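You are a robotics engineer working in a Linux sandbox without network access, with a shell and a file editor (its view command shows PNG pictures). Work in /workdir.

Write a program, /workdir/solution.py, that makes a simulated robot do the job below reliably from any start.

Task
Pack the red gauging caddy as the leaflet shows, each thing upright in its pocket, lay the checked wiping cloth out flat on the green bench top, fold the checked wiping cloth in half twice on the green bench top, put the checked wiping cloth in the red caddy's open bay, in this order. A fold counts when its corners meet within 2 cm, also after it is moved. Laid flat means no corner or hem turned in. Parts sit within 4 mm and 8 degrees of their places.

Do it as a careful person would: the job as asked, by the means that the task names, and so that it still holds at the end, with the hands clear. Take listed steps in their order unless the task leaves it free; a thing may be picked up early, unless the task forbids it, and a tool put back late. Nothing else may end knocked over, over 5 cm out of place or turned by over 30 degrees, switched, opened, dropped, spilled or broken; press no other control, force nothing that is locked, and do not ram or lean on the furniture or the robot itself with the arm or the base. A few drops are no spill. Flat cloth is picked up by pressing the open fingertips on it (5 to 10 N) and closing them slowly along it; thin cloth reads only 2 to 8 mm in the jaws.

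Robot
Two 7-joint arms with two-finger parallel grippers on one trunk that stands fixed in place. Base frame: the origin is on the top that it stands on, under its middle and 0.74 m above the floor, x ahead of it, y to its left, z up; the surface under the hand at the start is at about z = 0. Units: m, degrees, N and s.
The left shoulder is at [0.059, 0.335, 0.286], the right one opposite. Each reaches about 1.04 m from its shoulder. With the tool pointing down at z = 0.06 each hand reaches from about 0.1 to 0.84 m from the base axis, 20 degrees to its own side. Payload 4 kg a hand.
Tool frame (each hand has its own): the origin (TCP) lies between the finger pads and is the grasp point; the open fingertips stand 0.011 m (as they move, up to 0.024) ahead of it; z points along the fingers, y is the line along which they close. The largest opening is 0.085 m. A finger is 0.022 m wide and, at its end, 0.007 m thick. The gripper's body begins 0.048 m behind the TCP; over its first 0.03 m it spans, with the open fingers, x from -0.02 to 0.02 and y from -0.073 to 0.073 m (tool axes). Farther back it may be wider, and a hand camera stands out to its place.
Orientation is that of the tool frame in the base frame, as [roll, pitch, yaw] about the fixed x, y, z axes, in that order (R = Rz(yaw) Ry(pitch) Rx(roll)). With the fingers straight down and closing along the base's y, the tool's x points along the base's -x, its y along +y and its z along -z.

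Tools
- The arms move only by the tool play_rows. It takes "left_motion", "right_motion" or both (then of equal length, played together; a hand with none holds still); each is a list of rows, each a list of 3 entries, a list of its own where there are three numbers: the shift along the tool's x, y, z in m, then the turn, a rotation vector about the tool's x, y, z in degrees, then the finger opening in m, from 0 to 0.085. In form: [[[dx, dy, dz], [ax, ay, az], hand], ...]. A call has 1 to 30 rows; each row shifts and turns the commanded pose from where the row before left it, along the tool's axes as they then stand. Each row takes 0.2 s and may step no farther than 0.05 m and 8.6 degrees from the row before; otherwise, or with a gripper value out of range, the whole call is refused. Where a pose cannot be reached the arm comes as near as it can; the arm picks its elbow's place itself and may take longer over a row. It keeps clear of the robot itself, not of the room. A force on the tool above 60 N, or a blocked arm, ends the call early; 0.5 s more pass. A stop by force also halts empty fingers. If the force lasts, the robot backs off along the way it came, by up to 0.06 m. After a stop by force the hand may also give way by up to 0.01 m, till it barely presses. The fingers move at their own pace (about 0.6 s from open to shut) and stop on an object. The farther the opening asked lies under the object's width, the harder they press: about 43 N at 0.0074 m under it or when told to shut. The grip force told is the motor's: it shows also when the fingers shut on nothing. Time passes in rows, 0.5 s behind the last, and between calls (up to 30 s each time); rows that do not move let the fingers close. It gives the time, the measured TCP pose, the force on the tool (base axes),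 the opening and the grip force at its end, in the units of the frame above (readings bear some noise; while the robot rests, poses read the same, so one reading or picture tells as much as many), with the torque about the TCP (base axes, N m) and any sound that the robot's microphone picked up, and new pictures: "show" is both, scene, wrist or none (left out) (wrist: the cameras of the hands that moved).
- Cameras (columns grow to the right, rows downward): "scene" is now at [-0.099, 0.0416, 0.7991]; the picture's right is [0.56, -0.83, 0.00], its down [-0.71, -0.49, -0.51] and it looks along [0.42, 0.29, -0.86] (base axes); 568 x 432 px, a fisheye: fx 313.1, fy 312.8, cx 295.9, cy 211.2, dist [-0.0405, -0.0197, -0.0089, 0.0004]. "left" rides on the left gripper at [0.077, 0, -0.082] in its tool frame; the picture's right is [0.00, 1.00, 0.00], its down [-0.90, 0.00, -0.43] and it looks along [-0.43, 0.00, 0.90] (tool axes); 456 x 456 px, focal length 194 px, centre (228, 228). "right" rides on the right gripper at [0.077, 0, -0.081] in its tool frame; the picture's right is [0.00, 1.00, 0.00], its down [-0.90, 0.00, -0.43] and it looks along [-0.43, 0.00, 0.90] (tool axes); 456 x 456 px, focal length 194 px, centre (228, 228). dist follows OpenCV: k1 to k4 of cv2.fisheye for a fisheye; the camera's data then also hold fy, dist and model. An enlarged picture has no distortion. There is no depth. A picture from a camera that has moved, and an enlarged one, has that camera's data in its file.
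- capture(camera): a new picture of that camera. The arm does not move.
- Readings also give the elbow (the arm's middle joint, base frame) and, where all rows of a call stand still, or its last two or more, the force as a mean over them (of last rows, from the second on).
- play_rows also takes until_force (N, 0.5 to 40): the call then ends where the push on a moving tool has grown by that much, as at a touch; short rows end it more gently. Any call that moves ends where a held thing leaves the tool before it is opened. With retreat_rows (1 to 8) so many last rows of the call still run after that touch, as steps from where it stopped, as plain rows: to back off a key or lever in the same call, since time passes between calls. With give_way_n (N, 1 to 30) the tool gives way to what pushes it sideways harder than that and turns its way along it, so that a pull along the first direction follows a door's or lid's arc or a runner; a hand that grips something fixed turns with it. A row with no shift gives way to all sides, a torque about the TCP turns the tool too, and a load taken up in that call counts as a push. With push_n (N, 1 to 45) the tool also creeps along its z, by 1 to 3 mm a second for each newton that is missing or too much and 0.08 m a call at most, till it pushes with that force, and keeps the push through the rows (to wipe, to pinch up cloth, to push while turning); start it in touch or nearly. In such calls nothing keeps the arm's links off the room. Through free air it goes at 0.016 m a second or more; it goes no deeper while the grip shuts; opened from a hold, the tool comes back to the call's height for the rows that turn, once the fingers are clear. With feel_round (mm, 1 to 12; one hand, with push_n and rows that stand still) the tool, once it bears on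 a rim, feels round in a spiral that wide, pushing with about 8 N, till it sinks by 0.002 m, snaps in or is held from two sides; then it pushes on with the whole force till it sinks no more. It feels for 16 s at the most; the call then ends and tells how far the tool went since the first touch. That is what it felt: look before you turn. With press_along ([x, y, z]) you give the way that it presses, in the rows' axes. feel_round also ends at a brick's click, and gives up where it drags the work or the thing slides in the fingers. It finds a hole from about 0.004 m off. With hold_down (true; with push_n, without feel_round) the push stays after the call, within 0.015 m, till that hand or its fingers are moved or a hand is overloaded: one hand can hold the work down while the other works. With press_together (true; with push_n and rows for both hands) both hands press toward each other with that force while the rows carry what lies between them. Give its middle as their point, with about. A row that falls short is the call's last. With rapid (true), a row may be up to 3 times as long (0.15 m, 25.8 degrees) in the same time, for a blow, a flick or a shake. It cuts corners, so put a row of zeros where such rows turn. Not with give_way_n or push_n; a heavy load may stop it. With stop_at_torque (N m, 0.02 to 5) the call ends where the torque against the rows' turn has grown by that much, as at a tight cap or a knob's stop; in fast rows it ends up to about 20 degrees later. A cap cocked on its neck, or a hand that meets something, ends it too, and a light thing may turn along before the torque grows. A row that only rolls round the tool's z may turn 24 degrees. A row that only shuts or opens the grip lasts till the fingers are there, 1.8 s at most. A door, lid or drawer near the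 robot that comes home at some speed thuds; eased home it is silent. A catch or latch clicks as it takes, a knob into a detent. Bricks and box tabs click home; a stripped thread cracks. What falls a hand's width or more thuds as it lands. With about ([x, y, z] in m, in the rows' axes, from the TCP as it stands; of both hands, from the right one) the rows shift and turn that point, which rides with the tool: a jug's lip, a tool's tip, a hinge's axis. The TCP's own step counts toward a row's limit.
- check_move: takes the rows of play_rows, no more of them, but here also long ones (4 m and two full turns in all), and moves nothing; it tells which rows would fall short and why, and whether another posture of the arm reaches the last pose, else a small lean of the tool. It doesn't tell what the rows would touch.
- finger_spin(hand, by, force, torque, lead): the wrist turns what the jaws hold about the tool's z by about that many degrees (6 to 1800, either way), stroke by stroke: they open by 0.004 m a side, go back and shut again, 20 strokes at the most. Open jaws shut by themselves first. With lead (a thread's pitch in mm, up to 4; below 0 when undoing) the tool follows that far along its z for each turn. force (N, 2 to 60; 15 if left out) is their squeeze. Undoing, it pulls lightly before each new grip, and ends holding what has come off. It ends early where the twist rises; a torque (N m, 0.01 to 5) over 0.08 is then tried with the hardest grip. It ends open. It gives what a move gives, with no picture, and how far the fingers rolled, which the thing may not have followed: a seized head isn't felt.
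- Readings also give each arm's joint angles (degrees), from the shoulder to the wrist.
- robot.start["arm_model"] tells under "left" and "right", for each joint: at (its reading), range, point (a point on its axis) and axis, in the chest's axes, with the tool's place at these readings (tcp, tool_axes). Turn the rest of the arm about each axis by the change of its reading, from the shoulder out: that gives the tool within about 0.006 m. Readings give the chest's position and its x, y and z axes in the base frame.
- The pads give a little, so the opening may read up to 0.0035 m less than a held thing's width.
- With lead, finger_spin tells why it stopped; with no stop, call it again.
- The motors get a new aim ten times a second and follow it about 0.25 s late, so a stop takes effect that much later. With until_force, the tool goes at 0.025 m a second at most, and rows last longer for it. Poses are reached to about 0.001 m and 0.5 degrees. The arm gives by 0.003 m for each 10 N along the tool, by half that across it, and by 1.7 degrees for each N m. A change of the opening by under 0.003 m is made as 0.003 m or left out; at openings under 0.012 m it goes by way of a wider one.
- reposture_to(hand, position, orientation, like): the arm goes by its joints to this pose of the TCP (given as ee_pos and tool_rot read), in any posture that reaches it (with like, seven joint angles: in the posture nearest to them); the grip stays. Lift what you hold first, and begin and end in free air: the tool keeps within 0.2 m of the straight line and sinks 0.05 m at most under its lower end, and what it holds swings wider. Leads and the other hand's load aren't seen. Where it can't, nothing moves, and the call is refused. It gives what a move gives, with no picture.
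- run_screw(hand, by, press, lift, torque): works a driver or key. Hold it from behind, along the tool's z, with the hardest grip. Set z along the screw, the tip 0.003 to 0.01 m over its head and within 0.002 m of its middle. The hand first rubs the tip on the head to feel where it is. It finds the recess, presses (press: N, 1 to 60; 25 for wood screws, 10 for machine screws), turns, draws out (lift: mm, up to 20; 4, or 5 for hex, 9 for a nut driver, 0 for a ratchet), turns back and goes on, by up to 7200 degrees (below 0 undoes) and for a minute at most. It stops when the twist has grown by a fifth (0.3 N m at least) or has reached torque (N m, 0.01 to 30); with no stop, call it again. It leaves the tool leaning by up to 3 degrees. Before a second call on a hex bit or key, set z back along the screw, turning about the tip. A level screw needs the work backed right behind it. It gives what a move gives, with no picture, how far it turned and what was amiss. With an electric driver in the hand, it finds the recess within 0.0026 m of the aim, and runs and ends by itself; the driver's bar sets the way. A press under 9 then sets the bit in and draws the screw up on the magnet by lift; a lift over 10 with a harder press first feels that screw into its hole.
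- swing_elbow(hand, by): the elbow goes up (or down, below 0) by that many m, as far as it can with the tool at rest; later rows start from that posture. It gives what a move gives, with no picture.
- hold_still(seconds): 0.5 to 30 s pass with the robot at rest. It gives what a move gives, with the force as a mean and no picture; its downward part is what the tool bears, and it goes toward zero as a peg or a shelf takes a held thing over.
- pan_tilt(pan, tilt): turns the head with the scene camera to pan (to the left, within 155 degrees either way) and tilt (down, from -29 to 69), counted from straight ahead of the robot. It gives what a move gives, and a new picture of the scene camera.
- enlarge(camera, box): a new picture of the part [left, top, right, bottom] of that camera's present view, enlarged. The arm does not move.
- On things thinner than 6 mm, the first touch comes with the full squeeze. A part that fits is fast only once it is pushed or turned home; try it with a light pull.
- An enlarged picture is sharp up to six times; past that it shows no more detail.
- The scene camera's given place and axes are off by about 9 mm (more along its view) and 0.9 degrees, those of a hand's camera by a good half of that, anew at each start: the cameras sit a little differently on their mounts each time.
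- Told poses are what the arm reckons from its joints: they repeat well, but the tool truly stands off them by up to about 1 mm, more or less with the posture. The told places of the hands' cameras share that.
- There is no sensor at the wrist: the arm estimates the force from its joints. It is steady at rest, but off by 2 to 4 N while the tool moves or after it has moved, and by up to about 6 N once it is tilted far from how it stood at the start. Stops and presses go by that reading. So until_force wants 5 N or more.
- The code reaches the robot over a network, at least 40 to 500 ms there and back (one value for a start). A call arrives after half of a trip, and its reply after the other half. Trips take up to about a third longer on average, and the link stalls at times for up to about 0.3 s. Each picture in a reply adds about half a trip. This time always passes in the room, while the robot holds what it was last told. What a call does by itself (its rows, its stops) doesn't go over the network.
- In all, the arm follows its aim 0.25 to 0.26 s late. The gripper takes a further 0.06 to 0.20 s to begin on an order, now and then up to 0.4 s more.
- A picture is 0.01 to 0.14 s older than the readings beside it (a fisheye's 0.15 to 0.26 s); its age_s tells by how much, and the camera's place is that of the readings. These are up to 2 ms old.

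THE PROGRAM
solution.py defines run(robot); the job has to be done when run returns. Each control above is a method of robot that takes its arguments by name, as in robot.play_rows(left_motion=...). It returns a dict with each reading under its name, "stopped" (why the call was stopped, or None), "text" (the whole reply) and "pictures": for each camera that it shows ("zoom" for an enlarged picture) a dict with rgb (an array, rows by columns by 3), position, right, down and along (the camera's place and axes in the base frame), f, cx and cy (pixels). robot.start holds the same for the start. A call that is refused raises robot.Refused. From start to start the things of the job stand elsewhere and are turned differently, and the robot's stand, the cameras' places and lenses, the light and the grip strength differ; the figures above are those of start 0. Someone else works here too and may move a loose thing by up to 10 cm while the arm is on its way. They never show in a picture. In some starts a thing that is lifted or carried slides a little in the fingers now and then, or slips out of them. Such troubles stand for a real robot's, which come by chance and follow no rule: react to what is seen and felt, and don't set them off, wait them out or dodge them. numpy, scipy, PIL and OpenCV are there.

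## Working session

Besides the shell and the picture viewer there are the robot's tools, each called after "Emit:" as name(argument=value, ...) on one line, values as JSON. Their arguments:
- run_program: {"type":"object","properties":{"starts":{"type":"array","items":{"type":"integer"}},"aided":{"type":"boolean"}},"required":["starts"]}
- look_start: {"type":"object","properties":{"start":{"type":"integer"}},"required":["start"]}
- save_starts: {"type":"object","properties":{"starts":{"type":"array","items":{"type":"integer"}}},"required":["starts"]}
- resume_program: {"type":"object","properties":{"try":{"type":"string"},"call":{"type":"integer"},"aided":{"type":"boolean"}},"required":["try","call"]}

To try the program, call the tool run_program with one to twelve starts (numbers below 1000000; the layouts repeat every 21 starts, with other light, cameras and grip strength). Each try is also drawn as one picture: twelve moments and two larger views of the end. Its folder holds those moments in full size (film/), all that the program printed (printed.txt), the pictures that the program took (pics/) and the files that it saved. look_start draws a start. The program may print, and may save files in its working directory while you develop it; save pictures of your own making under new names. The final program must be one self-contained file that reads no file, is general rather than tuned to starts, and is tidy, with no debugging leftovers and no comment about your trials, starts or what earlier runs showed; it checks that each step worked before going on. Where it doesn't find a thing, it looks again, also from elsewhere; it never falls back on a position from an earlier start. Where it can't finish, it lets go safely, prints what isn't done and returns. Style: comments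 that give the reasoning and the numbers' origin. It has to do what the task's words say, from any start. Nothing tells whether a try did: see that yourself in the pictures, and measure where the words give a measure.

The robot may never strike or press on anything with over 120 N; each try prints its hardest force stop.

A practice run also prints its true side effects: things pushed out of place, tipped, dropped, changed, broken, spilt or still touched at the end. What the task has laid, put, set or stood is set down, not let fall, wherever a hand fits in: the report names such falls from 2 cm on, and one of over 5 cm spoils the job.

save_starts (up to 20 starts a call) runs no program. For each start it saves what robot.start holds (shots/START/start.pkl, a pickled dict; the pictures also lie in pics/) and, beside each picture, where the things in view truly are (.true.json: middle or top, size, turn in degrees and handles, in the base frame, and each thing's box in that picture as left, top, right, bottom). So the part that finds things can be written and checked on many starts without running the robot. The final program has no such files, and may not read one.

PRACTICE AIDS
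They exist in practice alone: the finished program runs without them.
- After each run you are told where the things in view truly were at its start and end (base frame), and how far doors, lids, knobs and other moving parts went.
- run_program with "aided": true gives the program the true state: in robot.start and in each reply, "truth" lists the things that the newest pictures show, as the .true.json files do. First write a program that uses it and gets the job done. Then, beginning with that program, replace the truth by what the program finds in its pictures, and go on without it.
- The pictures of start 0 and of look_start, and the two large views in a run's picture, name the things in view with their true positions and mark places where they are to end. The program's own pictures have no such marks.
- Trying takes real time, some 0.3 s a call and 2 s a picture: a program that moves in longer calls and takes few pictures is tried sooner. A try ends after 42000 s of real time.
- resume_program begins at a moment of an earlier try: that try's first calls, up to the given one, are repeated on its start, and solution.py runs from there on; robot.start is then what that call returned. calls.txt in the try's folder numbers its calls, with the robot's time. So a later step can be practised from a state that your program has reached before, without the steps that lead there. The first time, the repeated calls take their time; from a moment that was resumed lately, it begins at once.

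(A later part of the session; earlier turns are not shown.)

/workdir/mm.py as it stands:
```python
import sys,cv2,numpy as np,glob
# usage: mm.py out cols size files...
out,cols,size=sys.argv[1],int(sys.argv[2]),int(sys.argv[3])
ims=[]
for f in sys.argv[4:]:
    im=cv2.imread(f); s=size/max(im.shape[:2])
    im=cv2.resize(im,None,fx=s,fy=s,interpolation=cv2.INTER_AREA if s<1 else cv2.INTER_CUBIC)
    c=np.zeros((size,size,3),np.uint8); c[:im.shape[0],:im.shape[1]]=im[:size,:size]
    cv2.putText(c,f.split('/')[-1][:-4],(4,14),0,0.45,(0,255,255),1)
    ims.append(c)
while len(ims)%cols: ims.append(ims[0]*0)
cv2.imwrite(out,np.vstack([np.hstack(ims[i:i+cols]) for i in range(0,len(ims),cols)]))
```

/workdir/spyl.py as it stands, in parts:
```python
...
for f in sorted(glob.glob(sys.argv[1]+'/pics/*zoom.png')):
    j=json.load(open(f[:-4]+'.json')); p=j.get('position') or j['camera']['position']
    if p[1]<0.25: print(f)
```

```bash
cd /workdir; for d in runs/016_*; do echo "== $d $(grep -E '^VARIANT|^a ' $d/log.txt | tr '\n' ' ')"; grep -E "^M1|STOP|^L1|^L2|^F2|^L3" $d/log.txt | cut -c1-80;  grep -m1 "^hang  *max" $d/log.txt | cut -c1-60; done;  python mm.py /tmp/a.png 4 380 $(ls runs/016_*/top_*_f2.png)
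```

```text
== runs/016_start0 VARIANT 3 a 0.11 tau 22 
M1 drift 0 2-1:8,-9,10 3-0:6,-11,5 0.53 0.019
L1 P0  max 82 | 0,0,1 -71,40,2 -45,48,1 -7,3,1 | open 0.28 top 41
L2 P1  max 92 | 0,0,1 -79,47,3 -59,64,1 -5,13,2 | open 0.28 top 41
F2     max 92 | 0,0,1 -79,47,3 -59,64,1 -5,13,2 | open 0.29 top 35
L3 P0  max 180 | 0,0,5 -150,99,3 -131,74,1 -8,88,1 | open 0.25 top 37
hang   max 76 | 0,0,47 -66,-26,74 -50,5,58 -21,4,44 | open 0
== runs/016_start1 VARIANT 11 a 0.11 tau 22 
M1 drift 0 2-1:18,-8,17 3-0:1,-9,4 0.53 0.018
L1 P2  max 101 | 0,0,1 -75,27,8 -83,19,1 18,6,1 | open 0.28 top 42
L2 P0  max 110 | 0,0,1 -71,37,8 -85,28,1 23,11,1 | open 0.29 top 38
F2     max 110 | 0,0,1 -71,37,8 -85,28,1 23,11,1 | open 0.30 top 37
L3 P2  max 184 | 0,0,15 -76,48,20 -70,43,8 95,-17,3 | open 0.29 top 40
hang   max 82 | 0,0,48 -65,-14,80 -76,21,57 -4,23,41 | open 
== runs/016_start11 VARIANT 2 a 0.125 tau 35 
M1 drift 0 2-1:8,-8,12 3-0:6,-11,4 0.52 0.017
L1 P0  max 130 | 0,0,1 -127,28,1 -54,35,1 -56,12,1 | open 0.26 top 38
L2 P1  max 127 | 0,0,1 -122,35,2 -53,30,3 -63,23,1 | open 0.26 top 38
F2     max 130 | 0,0,1 -125,35,1 -54,31,3 -63,25,1 | open 0.27 top 38
L3 P2  max 142 | 0,0,1 -141,16,2 -75,8,1 -45,-11,1 | open 0.27 top 39
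hang   max 115 | 0,0,32 -92,-47,82 -51,21,67 -36,29,35 | ope
== runs/016_start12 VARIANT 8 a 0.142 tau 45 
M1 drift 0 2-1:7,-10,11 3-0:5,-10,4 0.52 0.019
L1 P2  max 47 | 0,0,1 -6,-38,10 -11,-1,1 3,7,1 | open 0.24 top 36
L2 P0  max 53 | 0,0,1 7,-18,15 -2,13,1 11,33,1 | open 0.24 top 34
F2     max 58 | 0,0,1 11,-22,14 -3,13,1 9,35,1 | open 0.24 top 37
L3 P2  max 81 | 0,0,1 -81,6,2 -45,30,1 -25,38,1 | open 0.28 top 30
hang   max 49 | 0,0,46 4,-38,55 -13,7,46 1,7,51 | open 0.14 
== runs/016_start13 VARIANT 1 a 0.142 tau 20 
M1 drift 0 2-1:9,-9,11 3-0:6,-12,4 0.53 0.018
L1 P0  max 82 | 0,0,1 -74,28,2 -33,31,1 6,8,1 | open 0.27 top 33
L2 P1  max 93 | 0,0,1 -89,27,2 -47,30,1 1,9,1 | open 0.28 top 33
F2     max 94 | 0,0,1 -91,27,2 -47,35,1 1,10,1 | open 0.29 top 35
L3 P1  max 54 | 0,0,3 -30,-37,1 -25,-11,1 8,-3,14 | open 0.27 top 38
hang   max 63 | 0,0,48 -57,-25,54 -36,-13,56 -8,-9,49 | open
== runs/016_start14 VARIANT 9 a 0.142 tau 20 
M1 drift 0 2-1:8,-10,10 3-0:8,-6,3 0.52 0.017
L1 P2  max 94 | 0,0,1 -71,16,7 -58,74,1 -10,44,1 | open 0.26 top 40
L2 P0  max 111 | 0,0,1 -84,16,5 -81,76,1 -27,37,1 | open 0.28 top 30
F2     max 111 | 0,0,1 -85,16,6 -81,76,1 -28,37,1 | open 0.29 top 37
L3 P0  max 90 | 0,0,1 -90,8,7 -82,34,1 -12,28,1 | open 0.26 top 40
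hang   max 62 | 0,0,46 -55,-27,55 -47,-9,53 -21,-11,48 | ope
== runs/016_start2 VARIANT 0 a 0.142 tau 45 
M1 drift 0 2-1:36,1,1 3-0:36,1,5 0.48 0.016
STOP stopped in row 2 (left hand): the held thing left the tool; the commanded p
L1 P0  max 320 | 0,0,1 4,-35,5 -310,-64,1 -315,-28,1 | open 0.48 top 16
L2 P1  max 320 | 0,0,1 4,-35,5 -310,-64,1 -315,-28,1 | open 0.48 top 16
F2     max 320 | 0,0,1 4,-35,5 -310,-64,1 -315,-28,1 | open 0.48 top 16
L3 P0  max 320 | 0,0,1 4,-35,5 -310,-64,1 -315,-28,1 | open 0.48 top 16
hang   max 320 | 0,0,1 4,-35,5 -310,-64,1 -315,-28,1 | open 
== runs/016_start4 VARIANT 7 a 0.11 tau 22 
M1 drift 0 2-1:7,-8,11 3-0:4,-11,4 0.53 0.017
L1 P1  max 103 | 0,0,23 -96,20,6 -95,33,1 -52,40,1 | open 0.28 top 36
L2 P2  max 106 | 0,0,35 -80,18,6 -93,37,1 -35,49,2 | open 0.28 top 44
F2     max 107 | 0,0,35 -81,18,6 -94,37,1 -36,50,2 | open 0.29 top 42
L3 P1  max 157 | 0,0,32 -127,18,6 -151,30,1 -35,20,2 | open 0.27 top 36
hang   max 92 | 0,0,46 -86,10,76 -80,35,56 -50,37,44 | open 
== runs/016_start6 VARIANT 10 a 0.125 tau 35 
M1 drift 0 2-1:9,-8,10 3-0:3,-12,5 0.53 0.019
L1 P2  max 38 | 0,0,1 18,0,15 -17,-3,1 -1,11,3 | open 0.21 top 40
L2 P0  max 46 | 0,0,7 22,13,14 -18,-11,10 -11,-4,2 | open 0.23 top 39
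F2     max 47 | 0,0,5 24,14,8 -15,-12,8 -13,-6,2 | open 0.23 top 45
L3 P1  max 34 | 0,0,9 -4,8,25 -22,-16,9 -10,-13,3 | open 0.21 top 42
hang   max 40 | 0,0,60 8,-3,75 -14,-16,45 -4,22,47 | open 0.
== runs/016_start7 VARIANT 5 a 0.142 tau 20 
M1 drift 0 2-1:12,-4,10 3-0:4,-7,5 0.52 0.017
L1 P1  max 141 | 0,0,1 -34,24,2 37,74,1 103,60,2 | open 0.28 top 50
L2 P2  max 130 | 0,0,1 -50,25,2 -1,58,1 76,52,9 | open 0.28 top 35
F2     max 134 | 0,0,1 -50,26,2 -1,59,1 81,57,7 | open 0.28 top 40
L3 P2  max 121 | 0,0,1 -96,-20,4 -71,2,4 11,36,4 | open 0.27 top 48
hang   max 108 | 0,0,31 -30,-1,59 22,25,70 75,24,55 | open 0
== runs/016_start8 VARIANT 6 a 0.125 tau 35 
M1 drift 0 2-1:10,-9,12 3-0:4,-12,4 0.53 0.017
L1 P1  max 112 | 0,0,11 -59,21,2 -100,48,1 -1,14,1 | open 0.30 top 35
L2 P2  max 135 | 0,0,1 -50,16,4 -96,45,1 33,4,1 | open 0.30 top 34
F2     max 135 | 0,0,1 -50,15,4 -96,45,1 33,4,1 | open 0.30 top 34
L3 P0  max 154 | 0,0,1 -50,15,7 -122,25,1 30,-1,1 | open 0.28 top 41
hang   max 77 | 0,0,52 -50,-30,71 -76,7,49 -13,5,33 | open 0
== runs/016_start9 VARIANT 4 a 0.142 tau 45 
M1 drift 0 2-1:12,-5,13 3-0:8,-9,6 0.53 0.017
L1 P1  max 83 | 0,0,1 -49,5,17 -74,36,2 -43,1,1 | open 0.30 top 26
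L2 P2  max 61 | 0,0,1 -59,6,8 -54,28,1 -52,7,4 | open 0.30 top 26
F2     max 61 | 0,0,1 -58,4,7 -54,28,2 -52,5,4 | open 0.30 top 28
L3 P1  max 57 | 0,0,1 -38,1,11 -50,28,1 -40,-7,4 | open 0.29 top 31
hang   max 76 | 0,0,33 -25,-40,49 -69,-31,39 -58,-31,25 | op
```

View /tmp/a.png

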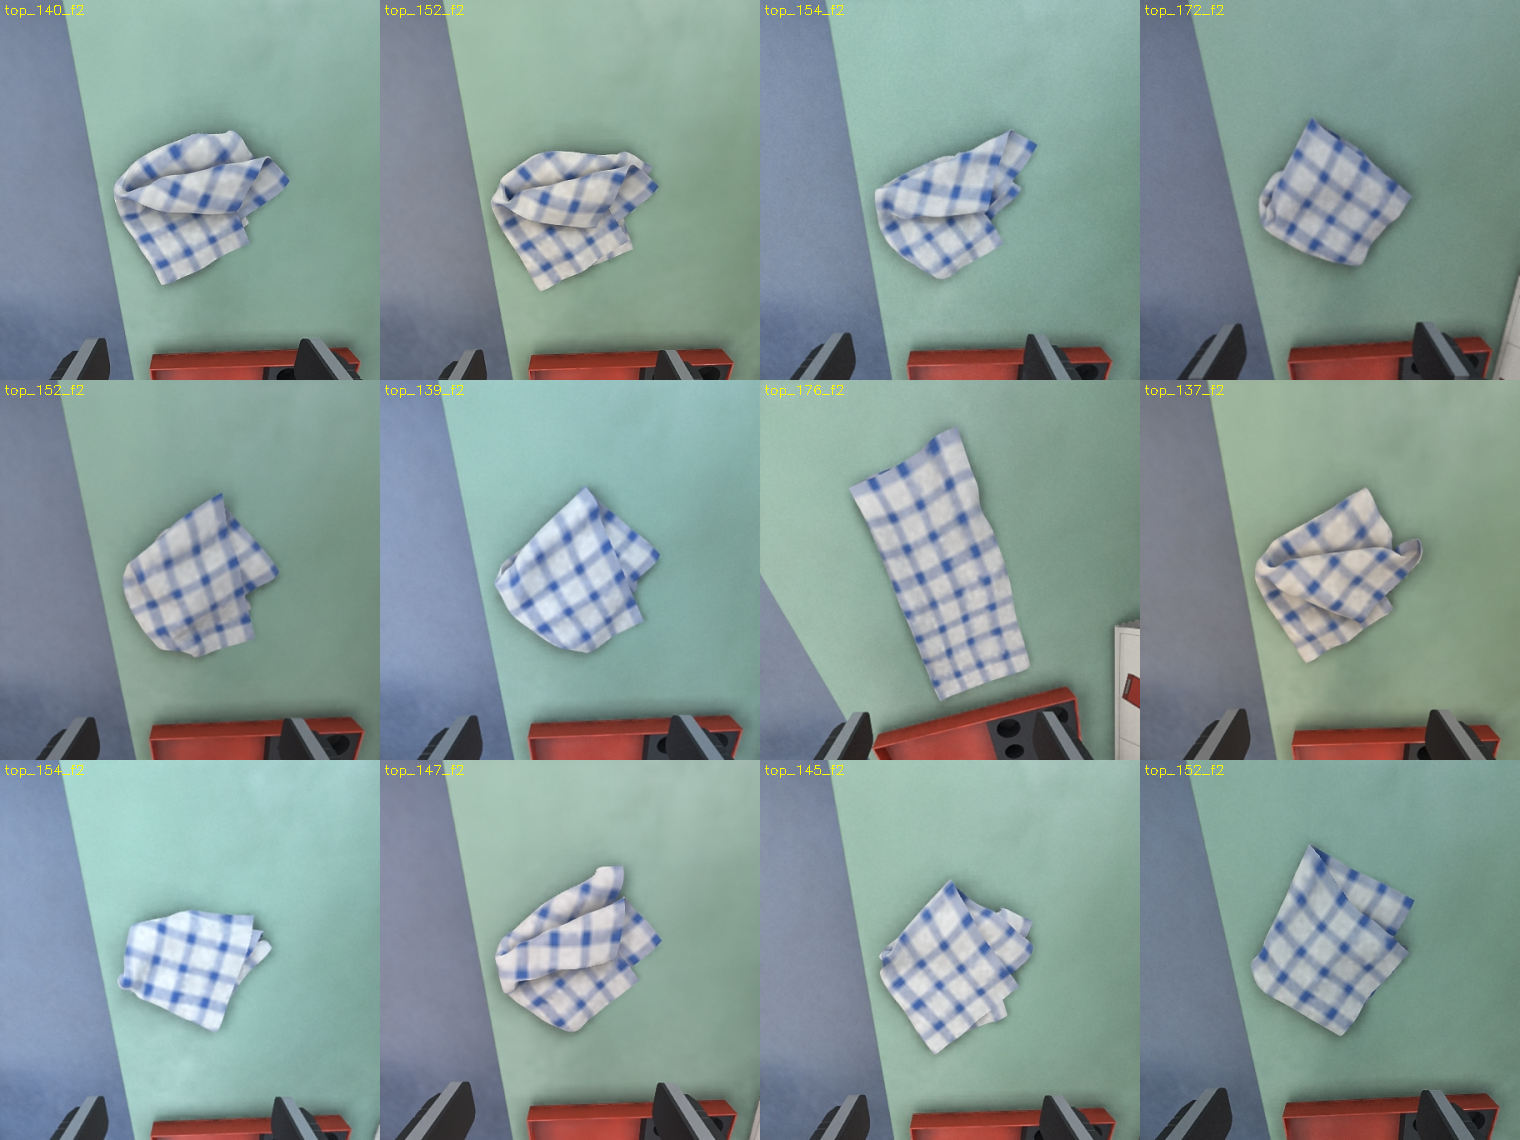

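```bash
cd /workdir
grep -E "^FLAT|nip|TRY|FLAP" runs/016_start2/log.txt | head -14; python - <<'E'
import json,glob,numpy as np,cv2
BM=np.array([[1,1,0],[-1,1,0],[0,0,2**.5]])/2**.5
def rect(f,z,u0,u1,v0,v1,s=0.0004):
    j=json.load(open(f[:-4]+'.json')); j=j.get('camera',j); im=cv2.imread(f)
    uu,vv=np.meshgrid(np.arange(u1,u0,-s),np.arange(v1,v0,-s),indexing='ij')
    P=np.stack([uu,vv,uu*0+z],-1)@BM-j['position']; d=P@j['along']
    return cv2.remap(im,(j['cx']+j['f']*(P@j['right'])/d-.5).astype('f4'),(j['cy']+j['f']*(P@j['down'])/d-.5).astype('f4'),cv2.INTER_CUBIC)
ims=[]
for f in ['runs/004_start9/pics/004_left.png','runs/004_start9/pics/006_zoom.png']:
    print(open(f[:-4]+'.json').read()[:600])
    r=rect(f,0.038,0.34,0.57,-0.11,0.07)
    for u in np.arange(.35,.57,.05): cv2.line(r,(0,int((.57-u)/.0004)),(15,int((.57-u)/.0004)),(0,255,255)); cv2.putText(r,'%.2f'%u,(16,int((.57-u)/.0004)),0,.4,(0,255,255))
    for v in np.arange(-.1,.07,.05): cv2.line(r,(int((.07-v)/.0004),0),(int((.07-v)/.0004),15),(0,255,255)); cv2.putText(r,'%.2f'%v,(int((.07-v)/.0004),26),0,.4,(0,255,255))
    ims.append(r)
ims.append(cv2.resize(cv2.imread('runs/004_start9/pics/006_zoom.png'),(r.shape[0],r.shape[0])))
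cv2.imwrite('/tmp/a.png',np.hstack(ims))
E
```

```text
TRY 2 (12, 14, 32) g 2.0 z 37 mv 2 True
FLAP 2 err -60,5,1 open 0.9
TRY 0 (12, 14, 32) z 42 mv 0 turn -73 False
TRY 0 (12, 12, 30) z 42 mv 0 turn -70 False
TRY 0 (14, 16, 36) z 42 mv 1 turn -65 True
FLAP 0 err -6,5,15 open 0.87
FLAT m 788,81,0 th 1 short 27,29,-1,8 z 15,1,1,1 0.87 0.022
FLAT m 781,77,0 th 2 short 7,9,-4,11 z 24,1,1,1 0.95 0.025
FLAT m 766,80,0 th 4 short 0,5,-3,7 z 1,1,1,1 0.98 0.012
FLAT m 761,85,0 th 6 short 1,7,-4,7 z 1,1,1,1 0.97 0.014
  nip left w 38 touch 2.6 -> 1.2 
  nip right w 38 touch 1.3 -> 2.9 
  nip left w 40 touch 0.1 -> 0.0 
  nip left w 45 touch 0.7 -> 0.0 
{"position": [0.3057, 0.4127, 0.2827], "right": [0.7075, 0.7067, 0.0058], "down": [0.6377, -0.642, 0.4257], "along": [0.3046, -0.2975, -0.9048], "f": 194.5, "cx": 228.0, "cy": 228.0, "age_s": 0.046}
{"position": [0.3055, 0.4127, 0.2828], "right": [0.7067, 0.7075, 0.0038], "down": [0.6388, -0.6404, 0.4263], "along": [0.3041, -0.2989, -0.9046], "f": 346.4, "cx": 228.0, "cy": 370.5, "age_s": 0.017}
```

View /tmp/a.png

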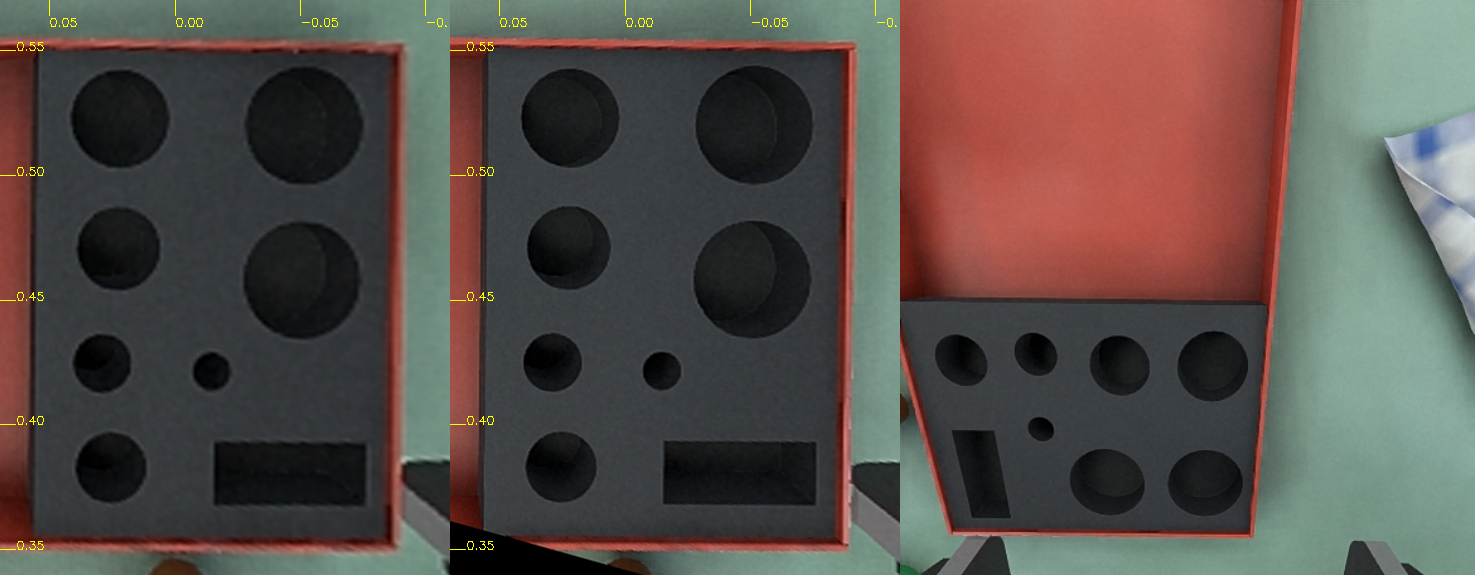

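```bash
cd /workdir && ls && cat mk.py && cat lib0.py lib1.py
```

```text
e1.py
e2.py
e3.py
e4.py
e5.py
e6.py
e7.py
e8.py
e9.py
lg.sh
lib0.py
lib1.py
lib2.py
lib3.py
lib4.py
lib5.py
mk.py
mm.py
mont.py
pics
plan.py
runs
shots
solution.py
spyl.py
start0
# mk.py exp.py -> solution.py = lib0..5 + exp
import sys
open('solution.py','w').write(''.join(open(f'lib{i}.py').read() for i in range(6))+open(sys.argv[1]).read())
import numpy as np, time
from scipy.spatial.transform import Rotation as Rot
np.set_printoptions(precision=4,suppress=True,linewidth=200)
LOG=open('log.txt','w')
def log(*a): print(*a,file=LOG,flush=True)
Z=np.array([0,0,1.]); BM=np.array([[1,1,0],[-1,1,0],[0,0,2**.5]])/2**.5
U,V=BM[0],BM[1]
BASE={'left':np.array([0.06,0.33,0]),'right':np.array([0.06,-0.33,0])}
def unit(v): v=np.array(v,float); return v/np.linalg.norm(v)
def flat(v): return np.array([v[0],v[1],0.0])
def az(d): return np.degrees(np.arctan2(d[1],d[0]))
def dirn(a): return np.array([np.cos(np.radians(a)),np.sin(np.radians(a)),0])
def Rm(rpy): return Rot.from_euler('xyz',rpy,degrees=True).as_matrix()
def tip(w): return .024-.057*(.995-np.sqrt(1-(-.1+w/.114)**2))
def ori(psi,lean=(0,0,0)):
    """lean: horizontal vector, degrees, toward which the body leans"""
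    return Rot.from_rotvec(np.cross(Z,lean),degrees=True).as_matrix()@Rot.from_euler('z',psi,degrees=True).as_matrix()@np.diag([-1.,1,-1])
def split(R):
    up=-R[:,2]; ax=np.cross(Z,up); s=np.linalg.norm(ax); ang=np.degrees(np.arctan2(s,up[2]))
    lean=flat(up)/max(s,1e-9)*ang
    R0=Rot.from_rotvec(-np.cross(Z,lean),degrees=True).as_matrix()@R
    return az(-R0[:,0]),lean
def rel(h,p,psi): return (psi-az(p-BASE[h]))%360
class Bot:
    def __init__(s,robot): s.r=robot; s.last=robot.start; s.g={'left':0.085,'right':0.085}; s.t0=time.time()
    def pose(s,h): return np.array(s.last[h+'_ee_pos']),Rm(s.last[h+'_tool_rot'])
    def rows(s,h,way,step=0.045,turn=8.3):
        p,R=s.pose(h); out=[]
        for q,Q,g in way:
            q=np.array(q,float); Q=R if Q is None else Q; g=s.g[h] if g is None else g; s.g[h]=g
            (a,la),(b,lb)=split(R),split(Q)
            da=rel(h,q,b)-rel(h,p,a)+(az(q-BASE[h])-az(p-BASE[h])+180)%360-180
            n=max(1,int(np.ceil(max(np.linalg.norm(q-p)/step,1.03*np.hypot(da,np.linalg.norm(lb-la))/turn))))
            for i in range(1,n+1):
                N=ori(a+da*i/n,la+(lb-la)*i/n)
                out.append([(R.T@(q-p)/n).tolist(),Rot.from_matrix(R.T@N).as_rotvec(degrees=True).tolist(),float(g)]); R=N
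            p=q
        return out
    def go(s,h,way,step=0.045,turn=8.3,**k):
        rows=s.rows(h,way,step,turn)
        for i in range(0,len(rows),30):
            kk=dict(k)
            if i+30<len(rows): kk.pop('show',None)
            s.last=s.r.play_rows(**{h+'_motion':rows[i:i+30]},**kk)
            if s.last['stopped']: (k.get('until_force') or log('STOP',s.last['stopped'])); break
        p,R=s.pose(h)
        if not k.get('until_force') and np.linalg.norm(p-way[-1][0])>0.008: log(h,'SHORT at',p,'err',np.round(p-way[-1][0],4),'q',s.last[h+'_joint angles'])
        return s.last
def cloth(r):
    for t in r.get('truth',[]):
        if 'cloth' in t['name']: return t
def corners(r): return np.array(cloth(r)['own_corners'])
def head(p,d,near=180,h='left'):
    """heading with the closing line along d; near: wished heading relative to the azimuth"""
    c=[az(d)-90,az(d)+90]
    return min(c,key=lambda a:abs(rel(h,p,a)-near))
def say(b,tag):
    t=cloth(b.last); C=np.array(t['own_corners'])@BM.T
    log('%-7s t=%.0f real=%.0f w=%.1f'%(tag,b.last['t'],time.time()-b.t0,b.last['left_grip_width']*1000),' '.join('%d,%d,%d'%tuple(c) for c in np.round(C*1000)),t['lies_open'],t['top_z'])
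def shot(b,box=(128,170,328,370)): b.r.enlarge(camera='left',box=list(box))
def pinch(b,p,R,w=0.03,n=6,st=0.004,z0=0.06,pics=False):
    p=flat(p); ax=R[:,2]
    b.go('left',[(p-ax*(z0+0.02),R,w),(p-ax*(tip(w)+0.007),R,w)])
    b.go('left',[(p-ax*(tip(w)-0.006),R,w)],until_force=5.0)
    z=b.pose('left')[0][2]
    if pics: shot(b)
    ws=list(np.arange(w-st,0.011,-st))+[0]
    r=b.last=b.r.play_rows(left_motion=[[[0,0,0],[0,0,0],w]]*3+[[[0,0,0],[0,0,0],float(x)] for x in ws],push_n=n)
    b.g['left']=0
    if pics: shot(b)
    log('  pinch w %.3f n %d st %.3f touch %.4f end z %.4f F %.1f -> %.1f mm'%(w,n,st,z-tip(w),r['left_ee_pos'][2],r['left_ft_force'][2],r['left_grip_width']*1000),r['stopped'] or '')
    return r['left_grip_width']>0.001
def over(b,c=(0.56,0.62)):
    p=np.array([c[0],c[1],0.27])
    b.go('left',[(p,ori(-45),0.085)])
    b.r.enlarge(camera='left',box=[78,0,378,300]); say(b,'look'); return corners(b.last)
def carry(b,p,q,h,R0,R1,zend=0.006,n=8,w=0.03):
    way=[]
    for i in range(1,n+1):
        a=np.pi*i/n; s=(1-np.cos(a))/2
        R=R0@Rot.from_rotvec(Rot.from_matrix(R0.T@R1).as_rotvec()*i/n).as_matrix()
        way.append((flat(p+(q-p)*s)+Z*(h*np.sin(a)+zend*s+0.002)-R[:,2]*0.024,R,None))
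    b.go('left',way[:n//2],step=0.025); say(b,'mid')
    b.go('left',way[n//2:],step=0.025); say(b,'end')
    e=way[-1][0]
    b.go('left',[(e,R1,w),(e-R1[:,2]*0.06,R1,w)],step=0.02); say(b,'let go')
def flap(b,k):
    C=corners(b.last); m=flat(C[1]+C[3])/2; h=flat(C[3]-C[1])/2; n=np.array([-h[1],h[0],0])
    goal={0:m+n,2:m-n}[k]
    d=unit(flat(goal-C[k])); bis=unit(m-goal); bi=bis-2*(bis@d)*d
    return flat(C[k]),bi,goal,bis,d
def reach_lean(p,extra=0.0):
    """lean toward the base that keeps the wrist within 0.70 m"""
    d=flat(p-BASE['left']); r=np.linalg.norm(d)
    return -d/r*np.degrees(np.arcsin(np.clip((r-0.69+extra)/0.31,0,0.6)))
def stroke(b,p,d,L=0.12,h=0.005):
    R=ori(head(p,d,200)); h+=0.024
    b.go('left',[(p+Z*0.07,R,0),(p+Z*h,R,0)]); b.go('left',[(p+Z*h+d*L,R,0),(p+Z*0.07+d*(L+0.01),R,0)],step=0.015); say(b,'stroke')
def open_flaps(b):
    for i in range(3):
        c,bi,goal,bis,d=flap(b,0); L=np.linalg.norm(goal-c)
        if L<0.04: break
        stroke(b,c+bi*0.02+d*max(0,L/2-0.065),d)
    for a,c2,th,w in[(12,14,90,32),(14,14,45,36),(12,12,0,30),(8,18,90,30),(12,12,90,30)]:
        C=corners(b.last); c=flat(C[2]); e1=unit(flat(C[1]-C[2])); e2=np.cross(Z,e1)
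        _,bi,goal,bis,dd=flap(b,2)
        p=c+e1*a/1000+e2*c2/1000; d=e1*np.cos(np.radians(th))+e2*np.sin(np.radians(th))
        R=ori(head(p,d,200)); pinch(b,p,R,w/1000,6,0.009,z0=0.04); C1=corners(b.last)
        b.go('left',[(p+Z*0.075+dd*0.015,R,0)],step=0.02); C2=corners(b.last); shot(b,(60,60,396,396))
        mv=np.linalg.norm(C2[3]-C1[3])
        log('TRY',(a,c2,th,w),'lifted w %.1f corner z %.0f; c3 moved %.0f'%(b.last['left_grip_width']*1000,C2[2,2]*1000,mv*1000))
        if C2[2,2]>0.02 and mv<0.006:
            q=goal+bis*0.012
            b.go('left',[((p+q)/2+Z*0.085,R,0),(q-dd*0.04+Z*0.06,R,0),(q+Z*0.034,R,0)],step=0.02); say(b,'end')
            b.go('left',[(q+Z*0.034,R,0.04),(q+Z*0.08,R,0.04)],step=0.02); say(b,'let go'); return
        b.go('left',[(p+Z*0.03,R,0),(p+Z*0.03,R,0.04),(p+Z*0.06,R,0.04)],step=0.02)
def gaps(b,tag):
    C=corners(b.last); log(tag,'gaps',{(i,j):int(np.linalg.norm(C[i]-C[j])*1000) for i in range(4) for j in range(i) if np.linalg.norm(C[i]-C[j])<0.15})
def arc(b,p,q,h,psi,l1=None,n=8,step=0.025,zend=0.008,rapid=False,w=0.03):
    way=[]
    for i in range(1,n+1):
        a=np.pi*i/n; s=(1-np.cos(a))/2; t=flat(p+(q-p)*s)
        R=ori(psi,reach_lean(t)+(0 if l1 is None else l1*s))
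        way.append((t+Z*(h*np.sin(a)**0.7+zend*s+0.002)-R[:,2]*0.024,R,None))
    if rapid: b.go('left',way,step=0.15,turn=25,rapid=True)
    else:
        b.go('left',way[:n//2],step=step); say(b,'mid'); shot(b,(0,0,456,456))
        b.go('left',way[n//2:],step=step)
    say(b,'end'); shot(b,(0,0,456,456))
    e,R1,_=way[-1]
    b.go('left',[(e,R1,w),(e-R1[:,2]*0.06,R1,w)],step=0.02); say(b,'let go')
import json
L=0.312
def uv(u,v,z=0.0): return U*u+V*v+Z*z
def rotz(v,a): return Rot.from_euler('z',a,degrees=True).apply(v)
def wrap(a): return (a+180)%360-180
def mm(x): return ','.join('%d'%round(k*1000) for k in x)
def watch(b):
    p=uv(0.33,-0.10,0.26)
    b.go('right',[(p,ori(az(p-BASE['right'])-28),0.085)]); b.cam=b.r.capture(camera='right')['pictures']['right']
def spy(b,p,r=45):
    c=b.cam; d=p-np.array(c['position']); z=d@c['along']; x=c['cx']+c['f']*(d@c['right'])/z; y=c['cy']+c['f']*(d@c['down'])/z
    x=np.clip(x,r,456-r); y=np.clip(y,r,456-r)
    b.r.enlarge(camera='right',box=[int(x-r),int(y-r),int(x+r),int(y+r)])
def square(C,use=(0,1,2,3)):
    """centre and heading of the best square; corner k lies at heading th+45+90k"""
    P=np.array([flat(C[k]) for k in use]); Q=np.array([dirn(45+90*k)*L/2**.5 for k in use])
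    p,q=P-P.mean(0),Q-Q.mean(0); th=np.degrees(np.arctan2(np.cross(q,p)[:,2].sum(),(q*p).sum()))
    return P.mean(0)-rotz(Q.mean(0),th),th
def sq(m,th): return np.array([m+dirn(th+45+90*k)*L/2**.5 for k in range(4)])
def touch(b,p,R,w,z0=0.03):
    p=flat(p)
    b.go('left',[(p+Z*(z0+0.03),R,w),(p+Z*(tip(w)+0.008),R,w)])
    b.go('left',[(p+Z*(tip(w)-0.006),R,w)],until_force=5.0)
    return b.pose('left')[0][2]-tip(w)
def slide(b,p,d,q,turn,w=0.085):
    psi=head(p,d,180-turn/2); touch(b,p,ori(psi),w); z=b.pose('left')[0][2]
    b.go('left',[(flat(q)+Z*z,ori(psi+turn),w)],step=0.008,turn=3)
    b.go('left',[(flat(q)+Z*0.07,ori(psi+turn),w)])
def grab(b,p,n,w,turn=0,force=6):
    psi=head(p,n,180-turn/2); R=ori(psi); z=touch(b,p,R,w)
    ws=list(np.arange(w-0.009,0.011,-0.009))+[0]
    r=b.last=b.r.play_rows(left_motion=[[[0,0,0],[0,0,0],w]]*2+[[[0,0,0],[0,0,0],float(x)] for x in ws],push_n=force); b.g['left']=0
    log('  grab w %.0f touch %.1f -> %.1f mm'%(w*1000,z*1000,r['left_grip_width']*1000),r['stopped'] or '')
    return psi,r['left_grip_width']
def swing(b,p,q,h,psi,turn,lean=np.zeros(3),zend=0.008,n=10,step=0.02,first=1):
    way=[]
    for i in range(first,n+1):
        a=np.pi*i/n; s=(1-np.cos(a))/2; R=ori(psi+turn*i/n,lean*i/n)
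        way.append((flat(p+(q-p)*s)+Z*(h*np.sin(a)**0.8+zend*s+0.002*(1-s))-R[:,2]*0.024,R,None))
    b.go('left',way,step=step)
def release(b,kind,out):
    p,R=b.pose('left')
    way={0:[(p,R,0.04),(p+Z*0.05,R,0.04)],
         1:[(p,R,0.022),(p,R,0.022),(p+out*0.05+Z*0.01,R,0.022),(p+out*0.06+Z*0.05,R,0.022)],
         2:[(p,R,0.03),(p,R,0.03),(p+out*0.06,R,0.03),(p+out*0.06+Z*0.05,R,0.03)],
         3:[(p,R,0.07),(p,R,0.07),(p+Z*0.05,R,0.07)]}[kind]
    b.go('left',way,step=0.015)
def hems(C,k,T):
    """hem directions of flap corner k: mirror images of the flat ones"""
    d=unit(flat(T[k]-C[k])); es=[unit(T[(k+j)%4]-T[k]) for j in(1,-1)]
    es.sort(key=lambda e:abs(e@d)); return [e-2*(e@d)*d for e in es],es,d
def open_flap(b,k,kind,hf,over_):
    for a,c2,w in[(12,14,32),(12,12,30),(14,16,36),(10,16,32)]:
        C=corners(b.last); T=sq(*square(C,(1,3))); (e,n),(e1,n1),d=hems(C,k,T)
        p=flat(C[k])+e*a/1000+n*c2/1000; turn=wrap(az(e1)-az(e))
        psi,g=grab(b,p,n,w/1000,turn); C1=corners(b.last)
        b.go('left',[(p+Z*0.07+d*0.012,ori(psi),0)],step=0.02); C2=corners(b.last)
        mv=max(np.linalg.norm(C2[j]-C1[j]) for j in(1,3)); ok=C2[k,2]>0.02 and mv<0.008 and g<0.003
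        log('TRY',k,(a,c2,w),'z %.0f mv %.0f turn %.0f'%(C2[k,2]*1000,mv*1000,turn),ok)
        if ok:
            q=T[k]+e1*a/1000+n1*(c2+w/2)/1000+d*over_
            swing(b,p,q,hf*np.linalg.norm(q-p)/2,psi,turn,-n1*30*(kind==1),0.012 if kind==1 else 0.007,first=3); say(b,'end'); spy(b,q)
            release(b,kind,-n1); say(b,'let go'); spy(b,q)
            log('FLAP',k,'kind',kind,'err',mm((corners(b.last)[k]-T[k])@BM.T)); return
        b.go('left',[(p+Z*0.03,None,0),(p+Z*0.03,None,0.04),(p+Z*0.06,None,0.04)],step=0.02)
def tidy(b):
    for i in range(4):
        C=corners(b.last); m,th=square(C); T=sq(m,th)
        short=[L/2**.5-np.linalg.norm(flat(C[k])-m) for k in range(4)]; bad=[short[k]+C[k,2] for k in range(4)]
        log('TIDY m',mm(m@BM.T),'th %.0f'%(th-45),'short',mm(short),'z',mm(C[:,2]))
        k=int(np.argmax(bad))
        if bad[k]<0.010 and cloth(b.last)['lies_open']>0.96: return
        o=unit(T[k]-m); p=flat(C[k])-o*0.012
        if i%2==0:
            R=ori(head(p,o,180)); b.go('left',[(p-o*0.03+Z*0.07,R,0),(p-o*0.03+Z*0.029,R,0),(p+o*0.004+Z*0.029,R,0)],step=0.02); b.go('left',[(p+o*0.004+Z*0.018,R,0)],until_force=5.0)
            b.go('left',[(p+o*0.004+Z*0.07,R,0)]); say(b,'pressed%d'%k)
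        else:
            p=flat(C[k])-o*0.02; R=ori(head(p,o,180)); z=touch(b,p,R,0)
            b.go('left',[(p+o*(0.015+max(short[k],0))+Z*(z+0.024),R,0)],step=0.008); b.go('left',[(b.pose('left')[0]+Z*0.05,R,0)]); say(b,'pulled%d'%k)
        spy(b,flat(C[k]))
def offs(b,tag,pairs,d):
    C=corners(b.last); c=np.cross(Z,d)
    log(tag,' '.join('%d-%d:%s'%(i,j,mm([(C[i]-C[j])@d,(C[i]-C[j])@c,C[i,2]])) for i,j in pairs),cloth(b.last)['lies_open'],cloth(b.last)['top_z'])
def fold1(b,kind,a1,h1,a2,h2):
    C=corners(b.last); d=unit(flat(C[0]+C[1]-C[2]-C[3])); e=unit(flat(C[3]+C[0]-C[2]-C[1])); z=0.012 if kind==1 else 0.008
    p=flat(C[2])+e*0.013+d*0.014; psi,g=grab(b,p,d,0.034)
    q=flat(C[1])+e*0.013-d*a1; swing(b,p,q,h1,psi,0,d*30*(kind==1),z); say(b,'end'); release(b,kind,d); say(b,'let go'); offs(b,'F1a',[(2,1)],d); spy(b,uv(.75,.12),80)
    C=corners(b.last); e0=unit(flat(C[2]-C[3])); n=np.cross(Z,e0)*np.sign(np.cross(Z,e0)@d); turn=wrap(az(-e)-az(e0))
    p=flat(C[3])+e0*0.013+n*0.014; psi,g=grab(b,p,n,0.034,turn)
    q=flat(C[0])-e*0.013-d*a2; swing(b,p,q,h2,psi,turn,d*30*(kind==1),z); say(b,'end'); release(b,kind,d); say(b,'let go'); offs(b,'F1b',[(2,1),(3,0)],d); spy(b,uv(.75,.12),80)
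def fold2(b,kind,a,ins,w,h,aim):
    """far edge (0,3) onto the near one (1,2)"""
    C=corners(b.last); d=unit(flat(C[1]+C[2]-C[0]-C[3])); e=np.cross(Z,d)
    c=flat(C[0]+C[3])/2; p=c+e*a+d*ins; psi,g=grab(b,p,d,w)
    q=flat(C[1]+C[2])/2+e*a-d*aim; swing(b,p,q,h,psi,0,d*30*(kind==1),0.016 if kind==1 else 0.011); say(b,'end'); spy(b,uv(.72,.15),70)
    release(b,kind,d); say(b,'let go'); offs(b,'F2',[(2,1),(3,1),(0,1)],d); spy(b,uv(.72,.15),70)
    return d,e
def stow(b,d,e,ins,w):
    C=corners(b.last); n=unit(e-d); p=flat(C.mean(0))+n*ins
    psi,g=grab(b,p,n,w); bay=uv(0.455,0.146)
    b.go('left',[(p+n*0.04+Z*0.12,None,0),(p+n*0.10+Z*0.22,None,0),(p+n*0.10+Z*0.30,None,0)],step=0.02); say(b,'lifted'); spy(b,p+n*0.1+Z*0.15,90)
    o=unit(U+V); psi=head(bay,o,180); R=ori(psi)
    b.go('left',[(bay-o*0.085+Z*0.30,R,0),(bay-o*0.085+Z*0.23,R,0)],step=0.02); say(b,'over'); b.r.capture(camera='right')
    def at(s,z):
        t=bay+o*s; r=flat(t-BASE['left']); R=ori(psi,unit(r)*np.degrees(np.arcsin(np.clip((0.26-np.linalg.norm(r))/0.31,0,1)))*min(1,(0.23-z)/0.1))
        return (t+Z*z-R[:,2]*0.024,R,0)
    b.go('left',[at(-0.07,0.17),at(-0.02,0.12),at(0.03,0.07),at(0.07,0.035),at(0.082,0.018)],step=0.015); say(b,'down')
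    release(b,0,o); say(b,'let go'); offs(b,'BAY',[(2,1),(3,1),(0,1)],o)
    b.go('left',[(uv(0.55,0.146,0.22),ori(225),0.085)]); b.r.capture(camera='left')
```

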